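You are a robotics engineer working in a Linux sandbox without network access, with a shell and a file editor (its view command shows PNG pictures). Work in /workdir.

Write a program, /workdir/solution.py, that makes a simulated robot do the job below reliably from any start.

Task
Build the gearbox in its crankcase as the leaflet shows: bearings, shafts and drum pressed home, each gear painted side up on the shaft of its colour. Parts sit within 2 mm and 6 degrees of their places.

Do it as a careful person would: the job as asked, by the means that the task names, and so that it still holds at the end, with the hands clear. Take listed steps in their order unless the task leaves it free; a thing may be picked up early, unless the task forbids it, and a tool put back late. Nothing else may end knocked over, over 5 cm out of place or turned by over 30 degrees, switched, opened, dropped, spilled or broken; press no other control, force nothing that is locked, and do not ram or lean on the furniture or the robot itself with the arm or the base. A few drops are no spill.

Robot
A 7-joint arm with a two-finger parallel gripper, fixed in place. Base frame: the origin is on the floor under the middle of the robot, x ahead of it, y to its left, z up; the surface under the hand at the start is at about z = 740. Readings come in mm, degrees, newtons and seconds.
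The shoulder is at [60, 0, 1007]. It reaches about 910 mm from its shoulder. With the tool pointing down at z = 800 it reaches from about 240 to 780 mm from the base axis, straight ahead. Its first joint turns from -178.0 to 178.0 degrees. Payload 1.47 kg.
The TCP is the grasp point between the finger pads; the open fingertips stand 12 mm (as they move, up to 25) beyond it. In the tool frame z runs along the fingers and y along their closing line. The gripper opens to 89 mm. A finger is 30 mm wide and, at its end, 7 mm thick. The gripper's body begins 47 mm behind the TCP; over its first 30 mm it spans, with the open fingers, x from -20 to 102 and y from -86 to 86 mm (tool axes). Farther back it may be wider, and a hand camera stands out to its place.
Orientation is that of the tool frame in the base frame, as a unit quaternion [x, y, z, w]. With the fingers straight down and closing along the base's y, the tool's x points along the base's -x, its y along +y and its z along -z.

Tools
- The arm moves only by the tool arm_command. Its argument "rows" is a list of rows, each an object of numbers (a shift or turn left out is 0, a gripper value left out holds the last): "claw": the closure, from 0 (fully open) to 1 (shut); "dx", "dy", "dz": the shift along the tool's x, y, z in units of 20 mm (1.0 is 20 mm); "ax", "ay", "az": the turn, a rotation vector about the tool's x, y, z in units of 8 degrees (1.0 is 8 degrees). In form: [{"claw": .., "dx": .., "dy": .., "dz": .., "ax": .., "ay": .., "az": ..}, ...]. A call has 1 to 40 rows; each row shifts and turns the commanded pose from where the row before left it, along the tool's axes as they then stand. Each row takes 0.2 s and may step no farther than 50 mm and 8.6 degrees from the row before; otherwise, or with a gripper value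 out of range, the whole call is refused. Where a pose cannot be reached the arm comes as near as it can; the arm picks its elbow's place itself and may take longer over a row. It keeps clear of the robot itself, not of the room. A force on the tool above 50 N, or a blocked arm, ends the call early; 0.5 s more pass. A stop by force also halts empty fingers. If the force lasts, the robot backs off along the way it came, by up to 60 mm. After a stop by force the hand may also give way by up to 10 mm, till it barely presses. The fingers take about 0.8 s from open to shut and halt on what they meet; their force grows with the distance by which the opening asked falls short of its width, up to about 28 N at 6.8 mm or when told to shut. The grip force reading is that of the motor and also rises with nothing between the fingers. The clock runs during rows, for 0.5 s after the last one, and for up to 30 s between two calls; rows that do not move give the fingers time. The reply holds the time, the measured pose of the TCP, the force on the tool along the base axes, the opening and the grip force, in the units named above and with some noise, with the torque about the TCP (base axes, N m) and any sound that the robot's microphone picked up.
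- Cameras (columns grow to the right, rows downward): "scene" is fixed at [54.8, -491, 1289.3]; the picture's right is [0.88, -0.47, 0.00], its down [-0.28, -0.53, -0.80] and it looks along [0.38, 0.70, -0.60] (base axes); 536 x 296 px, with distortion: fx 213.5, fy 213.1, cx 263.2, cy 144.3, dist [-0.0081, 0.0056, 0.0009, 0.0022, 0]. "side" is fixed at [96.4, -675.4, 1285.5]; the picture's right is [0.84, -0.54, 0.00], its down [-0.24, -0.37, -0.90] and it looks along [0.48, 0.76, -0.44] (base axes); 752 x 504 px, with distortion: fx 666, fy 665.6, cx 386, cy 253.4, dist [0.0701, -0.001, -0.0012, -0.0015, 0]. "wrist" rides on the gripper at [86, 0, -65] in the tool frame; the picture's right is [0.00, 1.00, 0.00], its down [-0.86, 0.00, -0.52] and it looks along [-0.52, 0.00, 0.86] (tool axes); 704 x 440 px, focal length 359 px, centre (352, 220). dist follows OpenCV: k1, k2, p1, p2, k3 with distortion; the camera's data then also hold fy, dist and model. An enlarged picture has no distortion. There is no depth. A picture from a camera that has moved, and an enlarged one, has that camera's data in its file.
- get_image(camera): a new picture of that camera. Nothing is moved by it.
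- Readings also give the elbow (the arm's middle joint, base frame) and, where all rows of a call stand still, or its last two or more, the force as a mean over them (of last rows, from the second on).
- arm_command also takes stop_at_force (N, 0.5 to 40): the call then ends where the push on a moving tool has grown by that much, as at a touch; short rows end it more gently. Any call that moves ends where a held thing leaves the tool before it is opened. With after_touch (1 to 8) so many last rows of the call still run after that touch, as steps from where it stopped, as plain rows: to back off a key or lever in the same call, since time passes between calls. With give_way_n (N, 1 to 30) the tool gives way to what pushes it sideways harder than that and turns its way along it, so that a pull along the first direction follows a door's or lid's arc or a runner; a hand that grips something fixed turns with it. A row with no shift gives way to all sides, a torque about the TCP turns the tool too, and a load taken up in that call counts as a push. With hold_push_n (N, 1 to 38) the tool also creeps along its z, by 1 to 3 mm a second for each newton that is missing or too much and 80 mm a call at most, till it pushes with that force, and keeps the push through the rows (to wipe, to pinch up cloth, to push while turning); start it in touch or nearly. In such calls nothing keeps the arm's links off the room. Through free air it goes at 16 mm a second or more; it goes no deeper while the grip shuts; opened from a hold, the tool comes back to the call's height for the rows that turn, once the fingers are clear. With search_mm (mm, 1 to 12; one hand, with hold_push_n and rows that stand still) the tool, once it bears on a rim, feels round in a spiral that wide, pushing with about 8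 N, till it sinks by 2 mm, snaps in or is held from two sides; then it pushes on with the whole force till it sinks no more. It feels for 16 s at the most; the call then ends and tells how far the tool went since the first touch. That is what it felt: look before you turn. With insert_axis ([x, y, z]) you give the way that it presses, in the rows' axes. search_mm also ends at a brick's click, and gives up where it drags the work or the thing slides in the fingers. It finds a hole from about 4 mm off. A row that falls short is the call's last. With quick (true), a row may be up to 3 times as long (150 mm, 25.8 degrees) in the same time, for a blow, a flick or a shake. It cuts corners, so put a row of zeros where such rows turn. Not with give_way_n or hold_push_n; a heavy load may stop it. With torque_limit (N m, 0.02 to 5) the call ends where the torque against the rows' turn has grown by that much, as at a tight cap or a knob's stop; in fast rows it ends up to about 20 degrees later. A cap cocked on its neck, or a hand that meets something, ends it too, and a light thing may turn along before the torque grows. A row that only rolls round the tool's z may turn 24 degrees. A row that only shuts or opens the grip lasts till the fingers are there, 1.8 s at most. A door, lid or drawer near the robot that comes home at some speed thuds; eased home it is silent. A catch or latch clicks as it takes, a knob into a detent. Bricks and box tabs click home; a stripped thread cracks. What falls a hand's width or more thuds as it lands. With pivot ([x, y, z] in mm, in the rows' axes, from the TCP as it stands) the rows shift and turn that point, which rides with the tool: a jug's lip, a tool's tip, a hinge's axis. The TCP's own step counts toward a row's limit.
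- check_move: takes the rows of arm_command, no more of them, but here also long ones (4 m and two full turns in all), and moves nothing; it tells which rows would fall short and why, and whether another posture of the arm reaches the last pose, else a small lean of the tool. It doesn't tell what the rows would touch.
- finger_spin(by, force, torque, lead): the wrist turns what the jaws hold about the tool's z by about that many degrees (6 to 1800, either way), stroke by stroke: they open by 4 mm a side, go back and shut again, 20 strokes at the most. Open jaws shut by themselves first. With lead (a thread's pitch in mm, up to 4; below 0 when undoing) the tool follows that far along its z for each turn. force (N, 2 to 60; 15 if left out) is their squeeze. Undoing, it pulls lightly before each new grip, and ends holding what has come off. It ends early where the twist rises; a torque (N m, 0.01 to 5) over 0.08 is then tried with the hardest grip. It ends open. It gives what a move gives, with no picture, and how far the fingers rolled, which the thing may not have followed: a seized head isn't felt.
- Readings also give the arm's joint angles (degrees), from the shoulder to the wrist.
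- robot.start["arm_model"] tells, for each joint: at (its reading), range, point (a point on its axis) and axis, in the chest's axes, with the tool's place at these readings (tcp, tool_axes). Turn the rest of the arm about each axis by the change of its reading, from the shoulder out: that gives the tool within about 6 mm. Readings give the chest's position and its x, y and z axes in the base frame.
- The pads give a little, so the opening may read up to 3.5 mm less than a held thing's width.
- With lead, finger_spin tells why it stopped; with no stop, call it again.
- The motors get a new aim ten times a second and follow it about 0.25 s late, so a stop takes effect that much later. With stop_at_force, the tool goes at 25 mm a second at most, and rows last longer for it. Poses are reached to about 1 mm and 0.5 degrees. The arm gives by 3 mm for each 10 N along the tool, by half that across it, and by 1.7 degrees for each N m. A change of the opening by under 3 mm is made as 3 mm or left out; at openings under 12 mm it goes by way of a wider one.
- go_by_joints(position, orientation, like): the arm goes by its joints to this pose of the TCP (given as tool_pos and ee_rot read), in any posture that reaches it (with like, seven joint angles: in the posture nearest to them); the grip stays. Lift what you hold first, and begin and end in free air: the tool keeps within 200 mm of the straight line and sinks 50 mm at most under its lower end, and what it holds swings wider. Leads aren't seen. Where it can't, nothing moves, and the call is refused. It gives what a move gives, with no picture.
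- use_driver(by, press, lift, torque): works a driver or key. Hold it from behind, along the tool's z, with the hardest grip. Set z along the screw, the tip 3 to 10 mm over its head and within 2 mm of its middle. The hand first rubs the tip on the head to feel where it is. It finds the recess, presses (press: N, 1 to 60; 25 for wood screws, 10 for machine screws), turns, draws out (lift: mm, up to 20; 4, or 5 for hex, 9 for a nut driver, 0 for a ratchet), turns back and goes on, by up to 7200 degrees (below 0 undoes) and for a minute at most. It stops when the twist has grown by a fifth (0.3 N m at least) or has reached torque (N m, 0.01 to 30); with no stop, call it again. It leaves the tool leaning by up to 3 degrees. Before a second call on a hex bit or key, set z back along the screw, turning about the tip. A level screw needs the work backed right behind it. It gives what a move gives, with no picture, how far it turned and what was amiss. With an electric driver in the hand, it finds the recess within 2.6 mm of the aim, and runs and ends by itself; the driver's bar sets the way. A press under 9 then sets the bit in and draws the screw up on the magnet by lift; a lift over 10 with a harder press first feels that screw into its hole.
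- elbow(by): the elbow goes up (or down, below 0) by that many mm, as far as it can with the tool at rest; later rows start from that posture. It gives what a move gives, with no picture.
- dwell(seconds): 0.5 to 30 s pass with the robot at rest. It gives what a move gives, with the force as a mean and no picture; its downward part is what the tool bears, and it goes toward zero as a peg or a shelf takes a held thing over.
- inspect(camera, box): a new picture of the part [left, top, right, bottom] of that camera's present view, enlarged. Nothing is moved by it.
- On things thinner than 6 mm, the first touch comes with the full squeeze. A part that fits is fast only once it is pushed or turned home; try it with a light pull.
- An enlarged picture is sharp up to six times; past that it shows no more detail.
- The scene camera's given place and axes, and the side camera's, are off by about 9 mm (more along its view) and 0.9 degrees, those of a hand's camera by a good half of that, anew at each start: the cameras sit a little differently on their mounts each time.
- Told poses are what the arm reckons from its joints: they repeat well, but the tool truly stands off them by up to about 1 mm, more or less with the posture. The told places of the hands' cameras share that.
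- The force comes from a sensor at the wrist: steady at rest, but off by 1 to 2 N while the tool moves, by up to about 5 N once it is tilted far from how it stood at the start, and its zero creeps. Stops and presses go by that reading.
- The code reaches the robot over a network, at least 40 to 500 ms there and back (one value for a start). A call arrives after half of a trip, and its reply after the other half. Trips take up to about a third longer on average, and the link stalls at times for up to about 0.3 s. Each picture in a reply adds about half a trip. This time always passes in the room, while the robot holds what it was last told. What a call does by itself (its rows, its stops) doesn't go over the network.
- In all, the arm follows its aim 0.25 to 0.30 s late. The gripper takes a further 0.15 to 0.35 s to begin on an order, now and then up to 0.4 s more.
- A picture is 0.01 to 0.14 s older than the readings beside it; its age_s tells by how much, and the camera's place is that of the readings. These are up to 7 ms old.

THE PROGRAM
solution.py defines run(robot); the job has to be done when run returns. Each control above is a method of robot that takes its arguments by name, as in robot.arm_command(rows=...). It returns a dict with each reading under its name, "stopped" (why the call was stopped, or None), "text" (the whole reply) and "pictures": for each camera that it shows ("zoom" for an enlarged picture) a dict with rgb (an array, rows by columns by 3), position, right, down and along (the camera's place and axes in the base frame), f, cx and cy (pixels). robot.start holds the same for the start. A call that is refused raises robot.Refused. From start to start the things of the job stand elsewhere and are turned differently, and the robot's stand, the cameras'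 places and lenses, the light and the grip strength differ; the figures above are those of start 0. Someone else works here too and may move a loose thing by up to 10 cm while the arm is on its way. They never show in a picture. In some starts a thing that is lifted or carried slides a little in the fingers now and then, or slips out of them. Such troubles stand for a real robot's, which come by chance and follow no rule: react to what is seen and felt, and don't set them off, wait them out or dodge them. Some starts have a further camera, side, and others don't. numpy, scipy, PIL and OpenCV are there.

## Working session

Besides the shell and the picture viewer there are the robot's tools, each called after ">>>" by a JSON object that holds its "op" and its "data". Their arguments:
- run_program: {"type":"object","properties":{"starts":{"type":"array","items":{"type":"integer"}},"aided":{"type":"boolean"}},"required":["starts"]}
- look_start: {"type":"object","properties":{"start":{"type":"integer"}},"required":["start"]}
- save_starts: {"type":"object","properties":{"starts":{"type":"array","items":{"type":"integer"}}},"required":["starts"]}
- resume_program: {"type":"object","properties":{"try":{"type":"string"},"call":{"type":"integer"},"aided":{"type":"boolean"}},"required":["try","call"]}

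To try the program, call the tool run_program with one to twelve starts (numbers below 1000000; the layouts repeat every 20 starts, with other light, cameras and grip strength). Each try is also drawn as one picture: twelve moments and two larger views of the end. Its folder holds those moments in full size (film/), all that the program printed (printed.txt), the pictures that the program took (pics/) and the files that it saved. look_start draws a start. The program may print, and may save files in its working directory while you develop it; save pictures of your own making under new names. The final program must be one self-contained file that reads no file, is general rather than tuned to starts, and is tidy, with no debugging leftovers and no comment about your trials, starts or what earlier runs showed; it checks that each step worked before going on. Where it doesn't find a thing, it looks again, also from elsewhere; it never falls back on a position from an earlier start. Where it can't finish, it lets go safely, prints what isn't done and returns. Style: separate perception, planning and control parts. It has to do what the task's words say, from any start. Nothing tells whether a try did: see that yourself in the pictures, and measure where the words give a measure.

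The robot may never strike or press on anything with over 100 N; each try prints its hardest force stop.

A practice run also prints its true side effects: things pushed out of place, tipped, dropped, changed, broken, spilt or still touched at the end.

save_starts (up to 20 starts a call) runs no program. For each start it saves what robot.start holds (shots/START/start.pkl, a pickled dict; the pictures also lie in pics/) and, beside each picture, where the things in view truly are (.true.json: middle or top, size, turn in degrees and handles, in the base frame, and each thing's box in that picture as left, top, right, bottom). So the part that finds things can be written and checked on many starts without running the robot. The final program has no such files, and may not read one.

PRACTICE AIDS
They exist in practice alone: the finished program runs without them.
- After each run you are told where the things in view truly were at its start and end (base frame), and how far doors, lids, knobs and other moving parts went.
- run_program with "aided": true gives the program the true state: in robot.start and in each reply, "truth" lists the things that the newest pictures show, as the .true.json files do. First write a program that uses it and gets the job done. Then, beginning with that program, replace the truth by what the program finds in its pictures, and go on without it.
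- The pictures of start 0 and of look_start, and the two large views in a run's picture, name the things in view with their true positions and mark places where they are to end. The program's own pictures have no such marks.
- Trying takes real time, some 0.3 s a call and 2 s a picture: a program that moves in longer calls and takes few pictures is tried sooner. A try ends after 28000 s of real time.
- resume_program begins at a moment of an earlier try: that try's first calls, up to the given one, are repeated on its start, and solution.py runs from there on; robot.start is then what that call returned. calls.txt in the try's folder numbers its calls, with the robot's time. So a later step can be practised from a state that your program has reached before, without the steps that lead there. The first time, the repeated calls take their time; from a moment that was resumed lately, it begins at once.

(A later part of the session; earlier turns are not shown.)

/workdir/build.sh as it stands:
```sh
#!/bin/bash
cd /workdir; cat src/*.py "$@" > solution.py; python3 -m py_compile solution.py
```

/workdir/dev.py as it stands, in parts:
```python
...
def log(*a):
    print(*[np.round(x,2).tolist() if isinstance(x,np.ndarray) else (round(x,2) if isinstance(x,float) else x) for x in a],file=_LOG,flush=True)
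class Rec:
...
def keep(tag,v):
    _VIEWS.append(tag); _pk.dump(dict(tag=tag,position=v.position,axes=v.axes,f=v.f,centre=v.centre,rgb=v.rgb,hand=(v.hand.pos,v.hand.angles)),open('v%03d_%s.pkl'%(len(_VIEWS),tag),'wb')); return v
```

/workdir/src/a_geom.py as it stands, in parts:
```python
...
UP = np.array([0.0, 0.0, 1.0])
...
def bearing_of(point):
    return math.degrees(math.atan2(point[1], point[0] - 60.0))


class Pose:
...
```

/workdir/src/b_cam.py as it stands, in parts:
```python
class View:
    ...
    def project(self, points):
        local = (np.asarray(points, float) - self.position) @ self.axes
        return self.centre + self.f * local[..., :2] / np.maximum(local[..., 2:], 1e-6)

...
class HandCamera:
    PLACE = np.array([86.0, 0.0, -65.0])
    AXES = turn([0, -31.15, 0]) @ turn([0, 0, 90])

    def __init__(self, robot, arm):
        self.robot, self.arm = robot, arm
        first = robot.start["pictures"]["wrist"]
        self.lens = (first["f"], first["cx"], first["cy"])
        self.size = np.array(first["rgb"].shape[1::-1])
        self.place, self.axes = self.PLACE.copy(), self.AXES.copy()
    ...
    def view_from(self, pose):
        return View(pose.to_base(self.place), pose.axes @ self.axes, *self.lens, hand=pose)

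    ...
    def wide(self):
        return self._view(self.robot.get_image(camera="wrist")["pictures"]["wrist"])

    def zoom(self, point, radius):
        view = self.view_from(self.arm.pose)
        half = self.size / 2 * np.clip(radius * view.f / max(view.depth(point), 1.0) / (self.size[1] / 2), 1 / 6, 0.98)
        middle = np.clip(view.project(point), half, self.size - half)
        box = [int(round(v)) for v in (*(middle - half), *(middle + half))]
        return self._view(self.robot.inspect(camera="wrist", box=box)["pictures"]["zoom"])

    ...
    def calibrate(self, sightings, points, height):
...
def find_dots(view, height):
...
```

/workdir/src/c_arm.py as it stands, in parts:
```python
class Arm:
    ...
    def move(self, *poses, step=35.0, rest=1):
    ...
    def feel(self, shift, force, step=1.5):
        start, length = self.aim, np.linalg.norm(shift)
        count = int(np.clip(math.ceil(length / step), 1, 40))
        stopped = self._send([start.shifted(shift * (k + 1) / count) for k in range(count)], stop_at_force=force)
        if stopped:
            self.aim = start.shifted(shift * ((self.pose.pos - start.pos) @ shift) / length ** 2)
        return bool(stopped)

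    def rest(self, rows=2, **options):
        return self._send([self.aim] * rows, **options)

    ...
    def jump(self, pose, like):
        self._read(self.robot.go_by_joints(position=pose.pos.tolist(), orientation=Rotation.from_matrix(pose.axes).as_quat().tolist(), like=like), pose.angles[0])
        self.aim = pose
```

View /workdir/runs/007_start0/film.png

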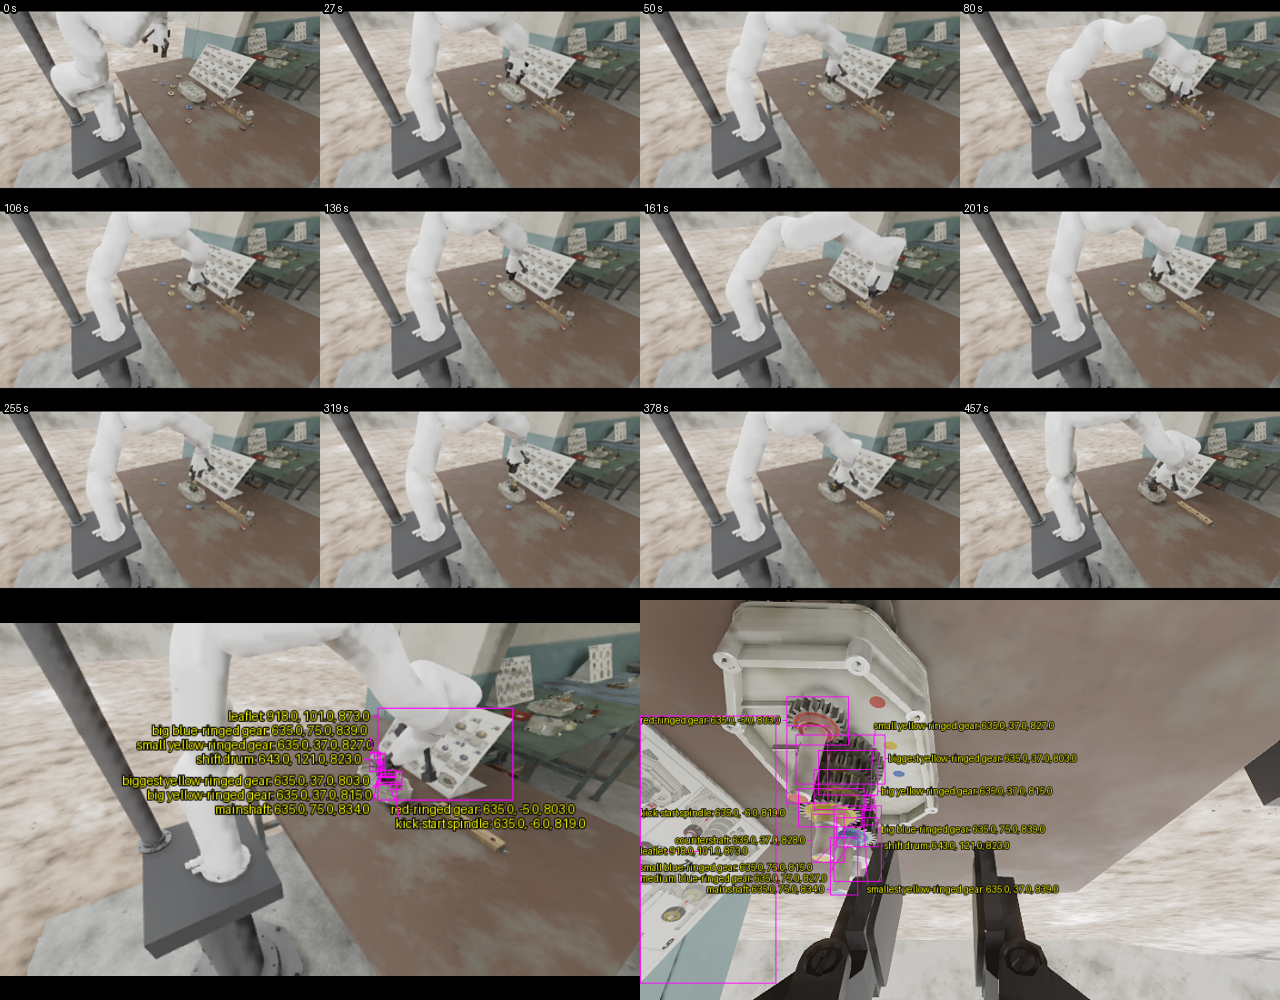

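```bash
cd /workdir; cat > short.sh <<'E'
#!/bin/bash
# compact view of a log
sed -E "s/mean force: \[[^]]*\]//; s/stopped in row ([0-9]+): the force on the tool.{0,12}/STOP\1/; s/ M \[[^]]*\]//; s/'stop_at_force'/f/; s/'n': /n/; s/ arm / /; s/, /,/g" "$@"
E
chmod +x short.sh; ./short.sh runs/007_start0/log.txt | grep -v " inspect " | grep -E "^[a-z]|STOP|heard|hold_push|F \[[^]]*,[0-9]{2}\.|F \[[^]]*,[4-9]\.[0-9]\]|hand .* place|pre .* place|placed .* p|pressed .* p" | grep -v " pose "| cut -c1-330
```

```text
  #3 11.5 {f: 3,n20} [634.7,55.6,817.2] [89.8,-0.2,-0.0] F [0.1,-0.1,0.2] w 9.6 0.0 STOP17
floor 785.4
cal 18 0.15 [89.21,9.93,-70.6] [-0.07,0.16,0.68] [601.98,-4.67,785.36] [602.52,37.95,785.4] [603.03,75.35,785.43] [[0.98,0.15,-0.13],[1.07,-0.24,0.06],[1.04,-0.63,-0.29],[1.45,-0.58,0.03],[1.12,-0.97,0.27],[1.13,-0.78,0.45]]
local [601.99,-4.34,785.4] [602.59,38.33,785.4] [603.09,75.77,785.4]
    pre bearing place [452.47,-140.24,752.0] [1.45,-1.16,62.07] [0.0,0.0,1.0] 1.0 0.11
held [-0.52,-0.08,18.8]
    hand bearing place [635.41,73.93,808.69] [0.53,-0.1,17.93] [0.0,0.0,1.0] 0.75 0.12
  #28 55.2 {f: 6,n12} [635.5,74.6,816.8] [90.2,0.2,-0.0] F [-1.7,-0.3,4.0] w 31.2 28.2 
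  #34 64.7 {f: 4,n8} [635.2,75.1,821.2] [90.2,0.2,-0.0] F [-0.3,0.2,0.6] w 8.8 0.2 STOP7
  #35 71.4 {'hold_push_n': 30,n30} [638.0,75.6,819.9] [90.2,-0.0,-0.2] F [-13.1,-3.0,29.5] w 4.8 5.1   heard: snap
    pressed bearing plane [635.31,75.55,795.4] [-0.29,-0.35,49.51] [0.0,0.0,1.0] 0.74 0.14
    pressed bearing place [635.18,74.44,796.86] [0.81,-0.23,48.04] [0.0,0.0,1.0] 0.84 0.11
seat [635.49,75.77,785.4]
    pre bearing place [684.99,-113.93,752.28] [0.3,0.32,62.37] [0.0,0.0,1.0] 0.62 0.1
held [-0.13,0.1,19.3]
    hand bearing place [635.6,36.98,808.65] [0.91,-0.09,18.29] [0.0,0.0,1.0] 0.8 0.12
  #54 102.6 {f: 4,n8} [635.4,38.0,821.3] [90.1,-0.0,0.0] F [-0.2,-0.5,0.1] w 7.2 0.1 STOP6
  #55 104.0 {n4} [634.9,38.3,821.1] [90.2,-0.0,-0.5] F [0.8,-0.2,5.2] w 6.8 0.1 
  #56 105.5 {n4} [634.6,38.2,821.0] [90.2,-0.0,-0.8] F [0.5,-0.2,9.7] w 6.8 0.1 
  #57 107.0 {n4} [634.4,38.1,820.9] [90.2,-0.0,-1.0] F [0.4,0.3,14.9] w 6.8 0.1 
  #58 108.5 {n4} [634.0,37.8,820.6] [90.2,-0.0,-1.5] F [1.1,0.0,18.4] w 7.2 0.5 
  #59 110.0 {n4} [632.8,37.8,819.6] [90.2,0.1,-1.4] F [-1.0,0.1,23.3] w 7.6 1.5  heard: snap
    pressed bearing plane [635.4,37.9,795.4] [0.05,-0.14,49.36] [0.0,0.0,1.0] 0.69 0.15
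    pressed bearing place [635.27,36.71,797.01] [1.25,-0.02,47.75] [0.0,0.0,1.0] 0.78 0.1
seat [634.99,38.33,785.4]
    pre main place [739.98,-141.8,845.15] [1.6,-1.11,34.77] [0.0,0.0,1.0] 1.0 0.0
held [-0.07,-0.1,-2.7]
    hand main place [635.31,73.68,900.68] [1.95,-0.03,-4.07] [0.0,0.0,1.0] 1.0 0.0
home [635.4,75.7,880.5]
  #78 139.0 {n4} [635.3,75.7,882.0] [89.9,-0.1,-0.2] F [-0.8,-0.3,7.4] w 11.2 28.2 
  #79 140.5 {n4} [634.4,75.4,881.8] [89.9,0.0,-0.6] F [-0.3,-0.2,12.6] w 11.2 27.7 
  #80 142.0 {n4} [633.9,75.4,881.6] [89.9,0.1,-1.1] F [-0.7,0.0,17.3] w 11.2 28.3 
  #81 143.5 {n4} [633.9,75.5,880.8] [89.8,0.1,-1.2] F [4.4,1.2,18.3] w 11.2 28.3  heard: snap
    placed main plane [635.2,75.8,883.2] [-0.06,-0.22,37.46] [0.0,0.0,1.0] 0.69 0.1
    placed main place [634.99,73.24,886.26] [2.5,-0.03,34.4] [0.0,0.0,1.0] 1.0 0.0
    pre counter place [739.72,-189.85,830.71] [0.67,0.19,37.3] [0.0,0.0,1.0] 1.0 0.0
held [-0.88,0.75,4.98]
    hand counter place [636.62,38.46,886.77] [-1.64,-0.43,5.51] [0.0,0.0,1.0] 1.0 0.01
home [635.74,37.11,876.3]
  #98 170.6 {f: 6,n17} [636.3,36.2,883.5] [90.1,4.1,0.1] F [-0.3,0.2,-1.7] w 12.8 27.6 STOP13
  #102 176.4 {n4} [633.5,36.4,877.8] [90.1,4.1,-0.7] F [2.2,0.6,5.8] w 12.8 27.7 
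  #103 177.9 {n4} [632.9,36.0,877.6] [90.2,4.1,-0.9] F [2.4,1.2,9.3] w 12.8 28.1 
  #104 179.4 {n4} [632.8,36.1,877.4] [90.2,4.1,-1.1] F [0.9,0.4,14.8] w 12.8 27.6 
  #105 180.9 {n4} [634.4,36.2,876.5] [90.1,4.1,-1.3] F [6.6,1.0,16.7] w 13.2 28.0  heard: snap
    placed counter plane [635.33,38.34,871.4] [1.08,0.46,38.86] [0.0,0.0,1.0] 1.0 0.0
    placed counter place [635.31,38.23,871.52] [1.18,0.48,38.73] [0.0,0.0,1.0] 1.0 0.0
    pre yellow place [729.0,324.47,751.79] [4.38,1.19,61.1] [0.0,0.0,1.0] 1.0 0.04
held [-0.16,0.65,15.73]
    hand yellow place [636.45,38.71,889.35] [-0.19,-0.25,15.9] [0.0,0.0,1.0] 1.0 0.05
goal z 823.91
  #119 204.7 {f: 6,n28} [635.7,35.5,877.6] [89.8,9.1,0.0] F [-1.3,0.3,-1.0] w 54.8 27.6 STOP12
    placed yellow plane [635.25,38.36,808.4] [12.62,0.63,99.53] [0.0,0.0,1.0] 0.65 0.05
    placed yellow place [635.21,37.91,809.17] [12.95,0.67,98.7] [0.0,0.0,1.0] 0.65 0.0
    pre yellow place [517.16,133.04,751.75] [-1.56,0.02,58.89] [0.0,0.0,1.0] 1.0 0.05
held [-0.29,0.85,12.7]
    hand yellow place [636.95,38.66,889.67] [-0.55,-0.28,12.96] [0.0,0.0,1.0] 1.0 0.05
goal z 833.1
  #134 227.4 {f: 6,n24} [636.1,38.0,875.2] [90.0,-0.1,-0.1] F [-1.5,0.1,-0.5] w 47.2 27.7 STOP12
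    placed yellow plane [639.65,34.0,820.4] [4.5,-3.2,86.22] [0.0,0.0,1.0] 0.1 0.15
    placed yellow place [639.82,35.45,817.44] [3.04,-3.36,89.17] [0.0,0.0,1.0] 0.12 0.1
    pre yellow place [584.72,211.04,752.16] [-1.07,0.31,59.44] [0.0,0.0,1.0] 1.0 0.05
held [0.22,0.67,14.2]
    hand yellow place [637.04,37.74,888.95] [0.29,-0.23,14.44] [0.0,0.0,1.0] 1.0 0.05
goal z 846.6
  #149 250.4 {f: 6,n20} [636.4,38.4,876.7] [90.0,-0.1,0.1] F [-0.2,0.4,-0.6] w 41.2 27.9 STOP12
    pre yellow place [509.52,366.58,752.04] [-0.48,0.07,60.44] [0.0,0.0,1.0] 1.0 0.05
held [0.1,-0.32,15.8]
    hand yellow place [635.25,39.08,890.76] [-0.41,-0.26,15.34] [0.0,0.0,1.0] 1.0 0.05
goal z 860.2
  #164 275.2 {f: 6,n16} [635.0,38.8,876.6] [90.2,-0.0,-0.2] F [0.0,-0.2,-0.8] w 35.6 27.8 STOP13
    placed yellow plane [635.75,42.6,844.4] [-3.77,-0.7,65.08] [0.0,0.0,1.0] 0.24 0.12
    placed yellow place [636.35,46.26,838.36] [-7.43,-1.29,71.12] [0.0,0.0,1.0] 0.38 0.05
    pre blue place [609.17,-92.49,752.48] [0.07,-0.4,60.28] [0.0,0.0,1.0] 1.0 0.05
held [0.12,-0.1,15.1]
    hand blue place [636.09,75.5,901.69] [0.15,-0.21,15.1] [0.0,0.0,1.0] 1.0 0.0
goal z 835.5
  #179 300.8 {f: 6,n28} [635.3,75.5,836.6] [90.0,-0.0,0.2] F [0.0,0.0,0.2] w 26.0 28.0 STOP28
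    placed blue plane [635.91,79.23,820.4] [-3.4,-0.38,99.48] [0.0,0.0,1.0] 0.11 0.17
    placed blue place [636.28,82.88,812.77] [-7.05,-0.75,107.1] [0.0,0.0,1.0] 0.18 0.1
    pre blue place [538.01,280.96,752.12] [-0.92,0.49,59.42] [0.0,0.0,1.0] 1.0 0.01
held [0.53,0.47,14.8]
    hand blue place [636.18,76.38,901.56] [0.36,-0.22,14.81] [0.0,0.0,1.0] 1.0 0.0
goal z 847.2
  #194 325.1 {f: 6,n24} [635.7,76.6,877.1] [90.0,-0.0,0.0] F [-0.5,-0.8,0.1] w 32.4 27.9 STOP16
    placed blue plane [636.04,79.84,832.4] [-3.62,0.67,87.9] [0.0,0.0,1.0] 0.15 0.17
    placed blue place [635.96,79.57,832.88] [-3.35,0.75,87.42] [0.0,0.0,1.0] 0.12 0.19
    pre blue place [532.67,-46.76,751.94] [-0.72,-0.71,59.41] [0.0,0.0,1.0] 1.0 0.0
held [0.07,0.0,14.3]
    hand blue place [635.85,75.47,900.77] [-0.23,-0.25,14.51] [0.0,0.0,1.0] 1.0 0.0
goal z 858.7
  #209 348.8 {f: 6,n20} [635.4,75.4,875.4] [90.0,-0.0,0.0] F [0.0,-0.5,-0.6] w 37.6 27.3 STOP16
    placed blue plane [635.62,80.2,844.4] [-4.1,0.08,75.89] [0.0,0.0,1.0] 0.24 0.12
    placed blue place [636.28,84.65,836.75] [-8.54,-0.56,83.55] [0.0,0.0,1.0] 0.36 0.04
    pre spindle place [735.15,-239.11,817.19] [4.97,0.41,32.87] [0.0,0.0,1.0] 1.0 0.0
held [-2.74,-0.34,0.28]
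    hand spindle place [633.75,-7.4,871.62] [0.43,0.19,-2.22] [0.0,0.0,1.0] 0.92 0.0
home [634.05,-7.1,853.59]
  #229 381.3 {n4} [634.3,-7.6,854.7] [90.0,6.1,-0.4] F [1.2,-1.0,8.3] w 12.0 27.7 
  #230 382.8 {n4} [634.5,-7.4,854.6] [90.0,6.0,-0.7] F [0.0,-1.2,13.5] w 12.0 28.0 
  #231 384.2 {n4} [634.8,-8.1,853.6] [90.0,6.2,-0.9] F [2.5,-1.0,16.2] w 12.0 27.8  heard: snap
    placed spindle plane [635.59,-5.2,853.6] [2.43,-1.3,36.46] [0.0,0.0,1.0] 0.5 0.14
    placed spindle place [635.08,-9.19,857.81] [5.96,-0.81,31.85] [0.0,0.0,1.0] 1.0 0.0
    pre red place [676.22,-319.28,752.43] [-0.32,-0.2,59.59] [0.0,0.0,1.0] 0.99 0.06
held [-0.31,-0.8,14.9]
    hand red place [635.17,-5.05,871.49] [-0.3,-0.19,14.83] [0.0,0.0,1.0] 1.0 0.05
goal z 823.3
  #245 411.7 {f: 6,n22} [635.7,-5.5,824.4] [90.1,-0.1,0.1] F [0.0,0.0,0.5] w 29.2 27.9 STOP22
    placed red plane [635.98,-3.9,808.4] [-1.69,-0.9,82.02] [0.0,0.0,1.0] 0.67 0.05
    placed red place [635.88,-4.69,809.87] [-0.9,-0.81,80.55] [0.0,0.0,1.0] 0.69 0.0
held [-1.88,-0.15,13.02]
home [642.94,118.22,873.89]
  #264 443.3 {n4} [643.1,117.3,875.6] [90.0,10.1,-0.4] F [-0.8,0.1,7.5] w 14.0 27.8 
  #265 444.8 {n4} [642.8,117.0,875.5] [89.9,10.2,-1.0] F [0.1,0.1,11.7] w 14.0 27.9 
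  #266 446.2 {n4} [642.3,116.8,875.4] [90.0,10.3,-1.2] F [0.4,0.3,16.3] w 14.0 27.7 
  #267 447.7 {n4} [641.8,116.6,875.1] [90.1,10.3,-1.6] F [0.1,0.4,21.6] w 14.0 27.9 
  #268 449.2 {n4} [642.7,116.3,874.3] [89.8,10.3,-1.9] F [3.4,1.3,24.6] w 14.0 27.7  heard: snap
```

```bash
cd /workdir
sed -i 's/PLACE = np.array(\[86.0, 0.0, -65.0\])/PLACE = np.array([86.4, 0.0, -65.1])/' src/b_cam.py
cat > e7.py <<'E'
import json
def run(robot):
    robot=Rec(robot); arm=Arm(robot); cam=HandCamera(robot,arm); T={}
    def tr(r):
        for t in r.get('truth',[]): T[(t['name'],tuple(t['centre']))]=t
    tr(robot.start)
    def sp(az): return Pose([60+540*math.cos(math.radians(az)),540*math.sin(math.radians(az)),1020],az+90,-15)
    azs=[-38,-20,-2,16,34,52]
    arm.jump(Pose([480,0,1020],90),[0,0,0,110,0,70,90])
    for az in azs:
        arm.move(sp(az),rest=2); keep('survey',cam.wide()); tr(robot.last)
        view=cam.view_from(arm.pose)
        for (n,c),t in list(T.items()):
            a=bearing_of(c); b=bearing_of(view.position)+5
            if n!='leaflet' and (-9<a-b<=9 or (az==52 and a>b) or (az==-38 and a<b)):
                keep('id_'+n.replace(' ','-'),cam.zoom(np.array([c[0],c[1],t['foot_top_z'][1]]),42))
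    mid=np.array([603,35,785.]); S=[]; pts={'red':[603,-5,785],'yellow':[603,37,785],'blue':[603,75,785]}
    arm.claw=0.9
    arm.move(Pose([635,56,900],90),Pose([635,56,826],90)); arm.feel(-14*UP,3,.7); arm.rest(3); floor=arm.pose.pos[2]-25.3-6.5; log('floor',floor)
    arm.claw=0
    arm.move(Pose([635,56,880],90))
    for yaw,d in [(180,(-30,0,125)),(270,(50,0,115)),(270,(-70,-20,190)),(90,(-80,10,130)),(90,(60,10,200)),(90,(30,10,105))]:
        arm.move(Pose(mid+d,yaw),rest=4); v=keep('cal',cam.zoom(mid,62)); D=find_dots(v,785); tr(robot.last)
        for c in pts:
            px=v.project(pts[c]); cand=sorted(D[c],key=lambda p:np.linalg.norm(p-px))
            if cand: S.append((v,c,cand[0]))
    P,rms=cam.calibrate(S,pts,floor); log('cal',len(S),rms,cam.place,Rotation.from_matrix(cam.axes@cam.AXES.T).as_rotvec(degrees=True),*P.values(),np.array(cam.gaps[-6:]))
    arm.move(Pose([680,-100,930],60,4),Pose([735,-295,860],-5,12),rest=3); keep('drum',cam.zoom(np.array([740,-295,812.]),28)); keep('drumw',cam.wide())
    _pk.dump(dict(truth=list(T.values()),place=cam.place,axes=cam.axes,floor=floor,P=P),open('meta.pkl','wb'))
E
./build.sh dev.py e7.py
```

```text
(no output)
```

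>>> {"op": "run_program", "data": {"starts": [21,22,23,24,25,26,27,28,29,33,35,38], "aided": true}}

```text
start 21: the program ran to its end; ended at 75 s after 46 calls; force stops 0; side effects: none; picture: runs/008_start21/film.png
truly, at the start (base frame, mm): biggest yellow-ringed gear middle [690.0, 370.0, 746.0], turned -70.0 degrees; big yellow-ringed gear middle [538.0, 172.0, 746.0], turned -69.0 degrees; small yellow-ringed gear middle [681.0, 265.0, 746.0], turned -81.0 degrees; smallest yellow-ringed gear middle [571.0, 387.0, 746.0], turned -97.0 degrees; small blue-ringed gear middle [636.0, -168.0, 746.0], turned -77.0 degrees; medium blue-ringed gear middle [528.0, 327.0, 746.0], turned -110.0 degrees; big blue-ringed gear middle [656.0, -99.0, 746.0], turned -108.0 degrees; red-ringed gear middle [526.0, -192.0, 746.0], turned -105.0 degrees; gearbox bearing middle [526.0, -116.0, 745.0], turned -59.0 degrees; gearbox bearing middle [605.0, -233.0, 745.0], turned -97.0 degrees; mainshaft middle [740.0, -140.0, 793.0], turned -90.0 degrees; countershaft middle [740.0, -190.0, 787.0], turned -90.0 degrees; kick-start spindle middle [740.0, -240.0, 778.0], turned -90.0 degrees; shift drum middle [740.0, -295.0, 782.0], turned -90.0 degrees
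truly, at the end (base frame, mm): biggest yellow-ringed gear middle [690.0, 370.0, 746.0], turned -70.0 degrees; big yellow-ringed gear middle [538.0, 172.0, 746.0], turned -69.0 degrees; small yellow-ringed gear middle [681.0, 265.0, 746.0], turned -81.0 degrees; smallest yellow-ringed gear middle [571.0, 387.0, 746.0], turned -97.0 degrees; small blue-ringed gear middle [636.0, -168.0, 746.0], turned -77.0 degrees; medium blue-ringed gear middle [528.0, 327.0, 746.0], turned -110.0 degrees; big blue-ringed gear middle [656.0, -99.0, 746.0], turned -108.0 degrees; red-ringed gear middle [526.0, -192.0, 746.0], turned -105.0 degrees; gearbox bearing middle [526.0, -116.0, 745.0], turned -59.0 degrees; gearbox bearing middle [605.0, -233.0, 745.0], turned -97.0 degrees; mainshaft middle [740.0, -140.0, 793.0], turned -90.0 degrees; countershaft middle [740.0, -190.0, 787.0], turned -90.0 degrees; kick-start spindle middle [740.0, -240.0, 778.0], turned -90.0 degrees; shift drum middle [740.0, -295.0, 782.0], turned -90.0 degrees; leaflet middle [911.0, 53.0, 873.0], turned -83.0 degrees

start 22: the program ran to its end; ended at 60 s after 46 calls; force stops 0; side effects: none; picture: runs/008_start22/film.png
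truly, at the start (base frame, mm): biggest yellow-ringed gear middle [768.0, 351.0, 746.0], turned -85.0 degrees; big yellow-ringed gear middle [459.0, 119.0, 746.0], turned -63.0 degrees; small yellow-ringed gear middle [667.0, 211.0, 746.0], turned -90.0 degrees; smallest yellow-ringed gear middle [530.0, 287.0, 746.0], turned -100.0 degrees; small blue-ringed gear middle [582.0, -134.0, 746.0], turned -84.0 degrees; medium blue-ringed gear middle [666.0, 293.0, 746.0], turned -74.0 degrees; big blue-ringed gear middle [657.0, -102.0, 746.0], turned -93.0 degrees; red-ringed gear middle [546.0, -282.0, 746.0], turned -73.0 degrees; gearbox bearing middle [518.0, -147.0, 745.0], turned -111.0 degrees; gearbox bearing middle [478.0, -80.0, 745.0], turned -62.0 degrees; mainshaft middle [740.0, -140.0, 793.0], turned -90.0 degrees; countershaft middle [740.0, -190.0, 787.0], turned -90.0 degrees; kick-start spindle middle [740.0, -240.0, 778.0], turned -90.0 degrees; shift drum middle [740.0, -295.0, 782.0], turned -90.0 degrees
truly, at the end (base frame, mm): biggest yellow-ringed gear middle [768.0, 351.0, 746.0], turned -85.0 degrees; big yellow-ringed gear middle [459.0, 119.0, 746.0], turned -63.0 degrees; smallest yellow-ringed gear middle [530.0, 287.0, 746.0], turned -100.0 degrees; small blue-ringed gear middle [582.0, -134.0, 746.0], turned -84.0 degrees; medium blue-ringed gear middle [666.0, 293.0, 746.0], turned -74.0 degrees; big blue-ringed gear middle [657.0, -102.0, 746.0], turned -93.0 degrees; red-ringed gear middle [546.0, -282.0, 746.0], turned -73.0 degrees; gearbox bearing middle [518.0, -147.0, 745.0], turned -111.0 degrees; gearbox bearing middle [478.0, -80.0, 745.0], turned -62.0 degrees; mainshaft middle [740.0, -140.0, 793.0], turned -90.0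 degrees; countershaft middle [740.0, -190.0, 787.0], turned -90.0 degrees; kick-start spindle middle [740.0, -240.0, 778.0], turned -90.0 degrees; shift drum middle [740.0, -295.0, 782.0], turned -90.0 degrees; leaflet middle [872.0, -43.0, 873.0], turned -89.0 degrees

start 23: the program ran to its end; ended at 62 s after 46 calls; force stops 0; side effects: none; picture: runs/008_start23/film.png
truly, at the start (base frame, mm): biggest yellow-ringed gear middle [816.0, 198.0, 746.0], turned -86.0 degrees; big yellow-ringed gear middle [562.0, 241.0, 746.0], turned -124.0 degrees; small yellow-ringed gear middle [707.0, 258.0, 746.0], turned -70.0 degrees; smallest yellow-ringed gear middle [567.0, 424.0, 746.0], turned -100.0 degrees; small blue-ringed gear middle [645.0, -181.0, 746.0], turned -97.0 degrees; medium blue-ringed gear middle [496.0, 323.0, 746.0], turned -86.0 degrees; big blue-ringed gear middle [670.0, -129.0, 746.0], turned -88.0 degrees; red-ringed gear middle [667.0, -316.0, 746.0], turned -108.0 degrees; gearbox bearing middle [590.0, -121.0, 745.0], turned -65.0 degrees; gearbox bearing middle [527.0, -70.0, 745.0], turned -119.0 degrees; mainshaft middle [740.0, -140.0, 793.0], turned -90.0 degrees; countershaft middle [740.0, -190.0, 787.0], turned -90.0 degrees; kick-start spindle middle [740.0, -240.0, 778.0], turned -90.0 degrees; shift drum middle [740.0, -295.0, 782.0], turned -90.0 degrees
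truly, at the end (base frame, mm): biggest yellow-ringed gear middle [816.0, 198.0, 746.0], turned -86.0 degrees; big yellow-ringed gear middle [562.0, 241.0, 746.0], turned -124.0 degrees; small yellow-ringed gear middle [707.0, 258.0, 746.0], turned -70.0 degrees; smallest yellow-ringed gear middle [567.0, 424.0, 746.0], turned -100.0 degrees; small blue-ringed gear middle [645.0, -181.0, 746.0], turned -97.0 degrees; medium blue-ringed gear middle [496.0, 323.0, 746.0], turned -86.0 degrees; big blue-ringed gear middle [670.0, -129.0, 746.0], turned -88.0 degrees; red-ringed gear middle [667.0, -316.0, 746.0], turned -108.0 degrees; gearbox bearing middle [590.0, -121.0, 745.0], turned -65.0 degrees; gearbox bearing middle [527.0, -70.0, 745.0], turned -119.0 degrees; mainshaft middle [740.0, -140.0, 793.0], turned -90.0 degrees; countershaft middle [740.0, -190.0, 787.0], turned -90.0 degrees; kick-start spindle middle [740.0, -240.0, 778.0], turned -90.0 degrees; shift drum middle [740.0, -295.0, 782.0], turned -90.0 degrees; leaflet middle [984.0, 1.0, 873.0], turned -83.0 degrees

start 24: the program ran to its end; ended at 60 s after 46 calls; force stops 0; side effects: none; picture: runs/008_start24/film.png
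truly, at the start (base frame, mm): biggest yellow-ringed gear middle [702.0, 347.0, 746.0], turned -76.0 degrees; big yellow-ringed gear middle [498.0, 120.0, 746.0], turned -108.0 degrees; small yellow-ringed gear middle [618.0, 223.0, 746.0], turned -105.0 degrees; smallest yellow-ringed gear middle [567.0, 437.0, 746.0], turned -91.0 degrees; small blue-ringed gear middle [626.0, -158.0, 746.0], turned -81.0 degrees; medium blue-ringed gear middle [540.0, 197.0, 746.0], turned -81.0 degrees; big blue-ringed gear middle [532.0, -69.0, 746.0], turned -113.0 degrees; red-ringed gear middle [661.0, -318.0, 746.0], turned -109.0 degrees; gearbox bearing middle [682.0, -106.0, 745.0], turned -118.0 degrees; gearbox bearing middle [584.0, -211.0, 745.0], turned -87.0 degrees; mainshaft middle [740.0, -140.0, 793.0], turned -90.0 degrees; countershaft middle [740.0, -190.0, 787.0], turned -90.0 degrees; kick-start spindle middle [740.0, -240.0, 778.0], turned -90.0 degrees; shift drum middle [740.0, -295.0, 782.0], turned -90.0 degrees
truly, at the end (base frame, mm): biggest yellow-ringed gear middle [702.0, 347.0, 746.0], turned -76.0 degrees; big yellow-ringed gear middle [498.0, 120.0, 746.0], turned -108.0 degrees; small yellow-ringed gear middle [618.0, 223.0, 746.0], turned -105.0 degrees; smallest yellow-ringed gear middle [567.0, 437.0, 746.0], turned -91.0 degrees; small blue-ringed gear middle [626.0, -158.0, 746.0], turned -81.0 degrees; medium blue-ringed gear middle [540.0, 197.0, 746.0], turned -81.0 degrees; big blue-ringed gear middle [532.0, -69.0, 746.0], turned -113.0 degrees; red-ringed gear middle [661.0, -318.0, 746.0], turned -109.0 degrees; gearbox bearing middle [682.0, -106.0, 745.0], turned -118.0 degrees; gearbox bearing middle [584.0, -211.0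, 745.0], turned -87.0 degrees; mainshaft middle [740.0, -140.0, 793.0], turned -90.0 degrees; countershaft middle [740.0, -190.0, 787.0], turned -90.0 degrees; kick-start spindle middle [740.0, -240.0, 778.0], turned -90.0 degrees; shift drum middle [740.0, -295.0, 782.0], turned -90.0 degrees; leaflet middle [896.0, 98.0, 873.0], turned -95.0 degrees

start 25: the program ran to its end; ended at 62 s after 46 calls; force stops 0; side effects: none; picture: runs/008_start25/film.png
truly, at the start (base frame, mm): biggest yellow-ringed gear middle [682.0, 309.0, 746.0], turned -108.0 degrees; big yellow-ringed gear middle [513.0, 129.0, 746.0], turned -99.0 degrees; small yellow-ringed gear middle [740.0, 205.0, 746.0], turned -78.0 degrees; smallest yellow-ringed gear middle [659.0, 389.0, 746.0], turned -121.0 degrees; small blue-ringed gear middle [787.0, -91.0, 746.0], turned -54.0 degrees; medium blue-ringed gear middle [520.0, 299.0, 746.0], turned -115.0 degrees; big blue-ringed gear middle [672.0, -108.0, 746.0], turned -102.0 degrees; red-ringed gear middle [558.0, -268.0, 746.0], turned -99.0 degrees; gearbox bearing middle [463.0, -49.0, 745.0], turned -90.0 degrees; gearbox bearing middle [515.0, -93.0, 745.0], turned -77.0 degrees; mainshaft middle [740.0, -140.0, 793.0], turned -90.0 degrees; countershaft middle [740.0, -190.0, 787.0], turned -90.0 degrees; kick-start spindle middle [740.0, -240.0, 778.0], turned -90.0 degrees; shift drum middle [740.0, -295.0, 782.0], turned -90.0 degrees
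truly, at the end (base frame, mm): biggest yellow-ringed gear middle [682.0, 309.0, 746.0], turned -108.0 degrees; big yellow-ringed gear middle [513.0, 129.0, 746.0], turned -99.0 degrees; small yellow-ringed gear middle [740.0, 205.0, 746.0], turned -78.0 degrees; smallest yellow-ringed gear middle [659.0, 389.0, 746.0], turned -121.0 degrees; small blue-ringed gear middle [787.0, -91.0, 746.0], turned -54.0 degrees; medium blue-ringed gear middle [520.0, 299.0, 746.0], turned -115.0 degrees; big blue-ringed gear middle [672.0, -108.0, 746.0], turned -102.0 degrees; red-ringed gear middle [558.0, -268.0, 746.0], turned -99.0 degrees; gearbox bearing middle [463.0, -49.0, 745.0], turned -90.0 degrees; gearbox bearing middle [515.0, -93.0, 745.0], turned -77.0 degrees; mainshaft middle [740.0, -140.0, 793.0], turned -90.0 degrees; countershaft middle [740.0, -190.0, 787.0], turned -90.0 degrees; kick-start spindle middle [740.0, -240.0, 778.0], turned -90.0 degrees; shift drum middle [740.0, -295.0, 782.0], turned -90.0 degrees; leaflet middle [968.0, 40.0, 873.0], turned -97.0 degrees

start 26: the program ran to its end; ended at 77 s after 45 calls; force stops 0; side effects: none; picture: runs/008_start26/film.png
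truly, at the start (base frame, mm): biggest yellow-ringed gear middle [679.0, 343.0, 746.0], turned -74.0 degrees; big yellow-ringed gear middle [547.0, 187.0, 746.0], turned -115.0 degrees; small yellow-ringed gear middle [675.0, 259.0, 746.0], turned -122.0 degrees; smallest yellow-ringed gear middle [557.0, 422.0, 746.0], turned -104.0 degrees; small blue-ringed gear middle [606.0, -209.0, 746.0], turned -95.0 degrees; medium blue-ringed gear middle [536.0, 336.0, 746.0], turned -74.0 degrees; big blue-ringed gear middle [659.0, -149.0, 746.0], turned -78.0 degrees; red-ringed gear middle [499.0, -286.0, 746.0], turned -64.0 degrees; gearbox bearing middle [584.0, -121.0, 745.0], turned -130.0 degrees; gearbox bearing middle [496.0, -120.0, 745.0], turned -56.0 degrees; mainshaft middle [740.0, -140.0, 793.0], turned -90.0 degrees; countershaft middle [740.0, -190.0, 787.0], turned -90.0 degrees; kick-start spindle middle [740.0, -240.0, 778.0], turned -90.0 degrees; shift drum middle [740.0, -295.0, 782.0], turned -90.0 degrees
truly, at the end (base frame, mm): biggest yellow-ringed gear middle [679.0, 343.0, 746.0], turned -74.0 degrees; big yellow-ringed gear middle [547.0, 187.0, 746.0], turned -115.0 degrees; small yellow-ringed gear middle [675.0, 259.0, 746.0], turned -122.0 degrees; smallest yellow-ringed gear middle [557.0, 422.0, 746.0], turned -104.0 degrees; small blue-ringed gear middle [606.0, -209.0, 746.0], turned -95.0 degrees; medium blue-ringed gear middle [536.0, 336.0, 746.0], turned -74.0 degrees; big blue-ringed gear middle [659.0, -149.0, 746.0], turned -78.0 degrees; red-ringed gear middle [499.0, -286.0, 746.0], turned -64.0 degrees; gearbox bearing middle [584.0, -121.0, 745.0], turned -130.0 degrees; gearbox bearing middle [496.0, -120.0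, 745.0], turned -56.0 degrees; mainshaft middle [740.0, -140.0, 793.0], turned -90.0 degrees; countershaft middle [740.0, -190.0, 787.0], turned -90.0 degrees; kick-start spindle middle [740.0, -240.0, 778.0], turned -90.0 degrees; shift drum middle [740.0, -295.0, 782.0], turned -90.0 degrees

start 27: the program ran to its end; ended at 60 s after 47 calls; force stops 0; side effects: none; picture: runs/008_start27/film.png
truly, at the start (base frame, mm): biggest yellow-ringed gear middle [672.0, 332.0, 746.0], turned -94.0 degrees; big yellow-ringed gear middle [499.0, 117.0, 746.0], turned -52.0 degrees; small yellow-ringed gear middle [620.0, 250.0, 746.0], turned -86.0 degrees; smallest yellow-ringed gear middle [472.0, 407.0, 746.0], turned -87.0 degrees; small blue-ringed gear middle [560.0, -116.0, 746.0], turned -110.0 degrees; medium blue-ringed gear middle [601.0, 349.0, 746.0], turned -63.0 degrees; big blue-ringed gear middle [666.0, -104.0, 746.0], turned -111.0 degrees; red-ringed gear middle [533.0, -202.0, 746.0], turned -59.0 degrees; gearbox bearing middle [521.0, -51.0, 745.0], turned -119.0 degrees; gearbox bearing middle [607.0, -170.0, 745.0], turned -82.0 degrees; mainshaft middle [740.0, -140.0, 793.0], turned -90.0 degrees; countershaft middle [740.0, -190.0, 787.0], turned -90.0 degrees; kick-start spindle middle [740.0, -240.0, 778.0], turned -90.0 degrees; shift drum middle [740.0, -295.0, 782.0], turned -90.0 degrees
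truly, at the end (base frame, mm): biggest yellow-ringed gear middle [672.0, 332.0, 746.0], turned -94.0 degrees; big yellow-ringed gear middle [499.0, 117.0, 746.0], turned -52.0 degrees; small yellow-ringed gear middle [620.0, 250.0, 746.0], turned -86.0 degrees; smallest yellow-ringed gear middle [472.0, 407.0, 746.0], turned -87.0 degrees; small blue-ringed gear middle [560.0, -116.0, 746.0], turned -110.0 degrees; medium blue-ringed gear middle [601.0, 349.0, 746.0], turned -63.0 degrees; big blue-ringed gear middle [666.0, -104.0, 746.0], turned -111.0 degrees; red-ringed gear middle [533.0, -202.0, 746.0], turned -59.0 degrees; gearbox bearing middle [521.0, -51.0, 745.0], turned -119.0 degrees; gearbox bearing middle [607.0, -170.0, 745.0], turned -82.0 degrees; mainshaft middle [740.0, -140.0, 793.0], turned -90.0 degrees; countershaft middle [740.0, -190.0, 787.0], turned -90.0 degrees; kick-start spindle middle [740.0, -240.0, 778.0], turned -90.0 degrees; shift drum middle [740.0, -295.0, 782.0], turned -90.0 degrees

start 28: the program ran to its end; ended at 59 s after 46 calls; force stops 0; side effects: none; picture: runs/008_start28/film.png
truly, at the start (base frame, mm): biggest yellow-ringed gear middle [688.0, 346.0, 746.0], turned -113.0 degrees; big yellow-ringed gear middle [502.0, 163.0, 746.0], turned -88.0 degrees; small yellow-ringed gear middle [625.0, 235.0, 746.0], turned -122.0 degrees; smallest yellow-ringed gear middle [600.0, 415.0, 746.0], turned -82.0 degrees; small blue-ringed gear middle [666.0, -210.0, 746.0], turned -66.0 degrees; medium blue-ringed gear middle [548.0, 229.0, 746.0], turned -61.0 degrees; big blue-ringed gear middle [677.0, -145.0, 746.0], turned -108.0 degrees; red-ringed gear middle [593.0, -268.0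, 746.0], turned -96.0 degrees; gearbox bearing middle [614.0, -132.0, 745.0], turned -87.0 degrees; gearbox bearing middle [501.0, -120.0, 745.0], turned -118.0 degrees; mainshaft middle [740.0, -140.0, 793.0], turned -90.0 degrees; countershaft middle [740.0, -190.0, 787.0], turned -90.0 degrees; kick-start spindle middle [740.0, -240.0, 778.0], turned -90.0 degrees; shift drum middle [740.0, -295.0, 782.0], turned -90.0 degrees
truly, at the end (base frame, mm): biggest yellow-ringed gear middle [688.0, 346.0, 746.0], turned -113.0 degrees; big yellow-ringed gear middle [502.0, 163.0, 746.0], turned -88.0 degrees; small yellow-ringed gear middle [625.0, 235.0, 746.0], turned -122.0 degrees; smallest yellow-ringed gear middle [600.0, 415.0, 746.0], turned -82.0 degrees; small blue-ringed gear middle [666.0, -210.0, 746.0], turned -66.0 degrees; medium blue-ringed gear middle [548.0, 229.0, 746.0], turned -61.0 degrees; big blue-ringed gear middle [677.0, -145.0, 746.0], turned -108.0 degrees; red-ringed gear middle [593.0, -268.0, 746.0], turned -96.0 degrees; gearbox bearing middle [614.0, -132.0, 745.0], turned -87.0 degrees; gearbox bearing middle [501.0, -120.0, 745.0], turned -118.0 degrees; mainshaft middle [740.0, -140.0, 793.0], turned -90.0 degrees; countershaft middle [740.0, -190.0, 787.0], turned -90.0 degrees; kick-start spindle middle [740.0, -240.0, 778.0], turned -90.0 degrees; shift drum middle [740.0, -295.0, 782.0], turned -90.0 degrees

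start 29: the program ran to its end; ended at 60 s after 46 calls; force stops 0; side effects: none; picture: runs/008_start29/film.png
truly, at the start (base frame, mm): biggest yellow-ringed gear middle [812.0, 293.0, 746.0], turned -91.0 degrees; big yellow-ringed gear middle [579.0, 211.0, 746.0], turned -69.0 degrees; small yellow-ringed gear middle [757.0, 110.0, 746.0], turned -62.0 degrees; smallest yellow-ringed gear middle [651.0, 298.0, 746.0], turned -98.0 degrees; small blue-ringed gear middle [585.0, -119.0, 746.0], turned -104.0 degrees; medium blue-ringed gear middle [704.0, 209.0, 746.0], turned -51.0 degrees; big blue-ringed gear middle [673.0, -143.0, 746.0], turned -97.0 degrees; red-ringed gear middle [532.0, -244.0, 746.0], turned -91.0 degrees; gearbox bearing middle [522.0, -118.0, 745.0], turned -73.0 degrees; gearbox bearing middle [604.0, -181.0, 745.0], turned -107.0 degrees; mainshaft middle [740.0, -140.0, 793.0], turned -90.0 degrees; countershaft middle [740.0, -190.0, 787.0], turned -90.0 degrees; kick-start spindle middle [740.0, -240.0, 778.0], turned -90.0 degrees; shift drum middle [740.0, -295.0, 782.0], turned -90.0 degrees
truly, at the end (base frame, mm): biggest yellow-ringed gear middle [812.0, 293.0, 746.0], turned -91.0 degrees; big yellow-ringed gear middle [579.0, 211.0, 746.0], turned -69.0 degrees; small yellow-ringed gear middle [757.0, 110.0, 746.0], turned -62.0 degrees; smallest yellow-ringed gear middle [651.0, 298.0, 746.0], turned -98.0 degrees; small blue-ringed gear middle [585.0, -119.0, 746.0], turned -104.0 degrees; medium blue-ringed gear middle [704.0, 209.0, 746.0], turned -51.0 degrees; big blue-ringed gear middle [673.0, -143.0, 746.0], turned -97.0 degrees; red-ringed gear middle [532.0, -244.0, 746.0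], turned -91.0 degrees; gearbox bearing middle [522.0, -118.0, 745.0], turned -73.0 degrees; gearbox bearing middle [604.0, -181.0, 745.0], turned -107.0 degrees; mainshaft middle [740.0, -140.0, 793.0], turned -90.0 degrees; countershaft middle [740.0, -190.0, 787.0], turned -90.0 degrees; kick-start spindle middle [740.0, -240.0, 778.0], turned -90.0 degrees; shift drum middle [740.0, -295.0, 782.0], turned -90.0 degrees

start 33: the program ran to its end; ended at 64 s after 46 calls; force stops 0; side effects: none; picture: runs/008_start33/film.png
truly, at the start (base frame, mm): biggest yellow-ringed gear middle [677.0, 318.0, 746.0], turned -101.0 degrees; big yellow-ringed gear middle [484.0, 225.0, 746.0], turned -111.0 degrees; small yellow-ringed gear middle [691.0, 226.0, 746.0], turned -107.0 degrees; smallest yellow-ringed gear middle [644.0, 405.0, 746.0], turned -105.0 degrees; small blue-ringed gear middle [610.0, -237.0, 746.0], turned -62.0 degrees; medium blue-ringed gear middle [573.0, 209.0, 746.0], turned -107.0 degrees; big blue-ringed gear middle [662.0, -104.0, 746.0], turned -64.0 degrees; red-ringed gear middle [675.0, -311.0, 746.0], turned -81.0 degrees; gearbox bearing middle [584.0, -139.0, 745.0], turned -98.0 degrees; gearbox bearing middle [535.0, -208.0, 745.0], turned -73.0 degrees; mainshaft middle [740.0, -140.0, 793.0], turned -90.0 degrees; countershaft middle [740.0, -190.0, 787.0], turned -90.0 degrees; kick-start spindle middle [740.0, -240.0, 778.0], turned -90.0 degrees; shift drum middle [740.0, -295.0, 782.0], turned -90.0 degrees
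truly, at the end (base frame, mm): biggest yellow-ringed gear middle [677.0, 318.0, 746.0], turned -101.0 degrees; big yellow-ringed gear middle [484.0, 225.0, 746.0], turned -111.0 degrees; small yellow-ringed gear middle [691.0, 226.0, 746.0], turned -107.0 degrees; smallest yellow-ringed gear middle [644.0, 405.0, 746.0], turned -105.0 degrees; small blue-ringed gear middle [610.0, -237.0, 746.0], turned -62.0 degrees; medium blue-ringed gear middle [573.0, 209.0, 746.0], turned -107.0 degrees; big blue-ringed gear middle [662.0, -104.0, 746.0], turned -64.0 degrees; red-ringed gear middle [675.0, -311.0, 746.0], turned -81.0 degrees; gearbox bearing middle [584.0, -139.0, 745.0], turned -98.0 degrees; gearbox bearing middle [535.0, -208.0, 745.0], turned -73.0 degrees; mainshaft middle [740.0, -140.0, 793.0], turned -90.0 degrees; countershaft middle [740.0, -190.0, 787.0], turned -90.0 degrees; kick-start spindle middle [740.0, -240.0, 778.0], turned -90.0 degrees; shift drum middle [740.0, -295.0, 782.0], turned -90.0 degrees

start 35: the program ran to its end; ended at 56 s after 46 calls; force stops 0; side effects: none; picture: runs/008_start35/film.png
truly, at the start (base frame, mm): biggest yellow-ringed gear middle [715.0, 366.0, 746.0], turned -94.0 degrees; big yellow-ringed gear middle [465.0, 144.0, 746.0], turned -91.0 degrees; small yellow-ringed gear middle [657.0, 236.0, 746.0], turned -118.0 degrees; smallest yellow-ringed gear middle [509.0, 379.0, 746.0], turned -96.0 degrees; small blue-ringed gear middle [667.0, -196.0, 746.0], turned -84.0 degrees; medium blue-ringed gear middle [489.0, 204.0, 746.0], turned -75.0 degrees; big blue-ringed gear middle [643.0, -116.0, 746.0], turned -65.0 degrees; red-ringed gear middle [654.0, -317.0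, 746.0], turned -76.0 degrees; gearbox bearing middle [536.0, -98.0, 745.0], turned -116.0 degrees; gearbox bearing middle [563.0, -200.0, 745.0], turned -88.0 degrees; mainshaft middle [740.0, -140.0, 793.0], turned -90.0 degrees; countershaft middle [740.0, -190.0, 787.0], turned -90.0 degrees; kick-start spindle middle [740.0, -240.0, 778.0], turned -90.0 degrees; shift drum middle [740.0, -295.0, 782.0], turned -90.0 degrees
truly, at the end (base frame, mm): biggest yellow-ringed gear middle [715.0, 366.0, 746.0], turned -94.0 degrees; big yellow-ringed gear middle [465.0, 144.0, 746.0], turned -91.0 degrees; small yellow-ringed gear middle [657.0, 236.0, 746.0], turned -118.0 degrees; smallest yellow-ringed gear middle [509.0, 379.0, 746.0], turned -96.0 degrees; small blue-ringed gear middle [667.0, -196.0, 746.0], turned -84.0 degrees; medium blue-ringed gear middle [489.0, 204.0, 746.0], turned -75.0 degrees; big blue-ringed gear middle [643.0, -116.0, 746.0], turned -65.0 degrees; red-ringed gear middle [654.0, -317.0, 746.0], turned -76.0 degrees; gearbox bearing middle [536.0, -98.0, 745.0], turned -116.0 degrees; gearbox bearing middle [563.0, -200.0, 745.0], turned -88.0 degrees; mainshaft middle [740.0, -140.0, 793.0], turned -90.0 degrees; countershaft middle [740.0, -190.0, 787.0], turned -90.0 degrees; kick-start spindle middle [740.0, -240.0, 778.0], turned -90.0 degrees; shift drum middle [740.0, -295.0, 782.0], turned -90.0 degrees; leaflet middle [890.0, 29.0, 873.0], turned -82.0 degrees

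start 38: the program ran to its end; ended at 63 s after 46 calls; force stops 0; side effects: none; picture: runs/008_start38/film.png
truly, at the start (base frame, mm): biggest yellow-ringed gear middle [709.0, 325.0, 746.0], turned -90.0 degrees; big yellow-ringed gear middle [498.0, 118.0, 746.0], turned -112.0 degrees; small yellow-ringed gear middle [641.0, 212.0, 746.0], turned -94.0 degrees; smallest yellow-ringed gear middle [503.0, 376.0, 746.0], turned -128.0 degrees; small blue-ringed gear middle [681.0, -191.0, 746.0], turned -91.0 degrees; medium blue-ringed gear middle [464.0, 191.0, 746.0], turned -114.0 degrees; big blue-ringed gear middle [679.0, -90.0, 746.0], turned -66.0 degrees; red-ringed gear middle [684.0, -305.0, 746.0], turned -104.0 degrees; gearbox bearing middle [487.0, -118.0, 745.0], turned -115.0 degrees; gearbox bearing middle [566.0, -164.0, 745.0], turned -64.0 degrees; mainshaft middle [740.0, -140.0, 793.0], turned -90.0 degrees; countershaft middle [740.0, -190.0, 787.0], turned -90.0 degrees; kick-start spindle middle [740.0, -240.0, 778.0], turned -90.0 degrees; shift drum middle [740.0, -295.0, 782.0], turned -90.0 degrees
truly, at the end (base frame, mm): biggest yellow-ringed gear middle [709.0, 325.0, 746.0], turned -90.0 degrees; big yellow-ringed gear middle [498.0, 118.0, 746.0], turned -112.0 degrees; small yellow-ringed gear middle [641.0, 212.0, 746.0], turned -94.0 degrees; smallest yellow-ringed gear middle [503.0, 376.0, 746.0], turned -128.0 degrees; small blue-ringed gear middle [681.0, -191.0, 746.0], turned -91.0 degrees; medium blue-ringed gear middle [464.0, 191.0, 746.0], turned -114.0 degrees; big blue-ringed gear middle [679.0, -90.0, 746.0], turned -66.0 degrees; red-ringed gear middle [684.0, -305.0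, 746.0], turned -104.0 degrees; gearbox bearing middle [487.0, -118.0, 745.0], turned -115.0 degrees; gearbox bearing middle [566.0, -164.0, 745.0], turned -64.0 degrees; mainshaft middle [740.0, -140.0, 793.0], turned -90.0 degrees; countershaft middle [740.0, -190.0, 787.0], turned -90.0 degrees; kick-start spindle middle [740.0, -240.0, 778.0], turned -90.0 degrees; shift drum middle [740.0, -295.0, 782.0], turned -90.0 degrees; leaflet middle [877.0, 91.0, 873.0], turned -87.0 degrees
```

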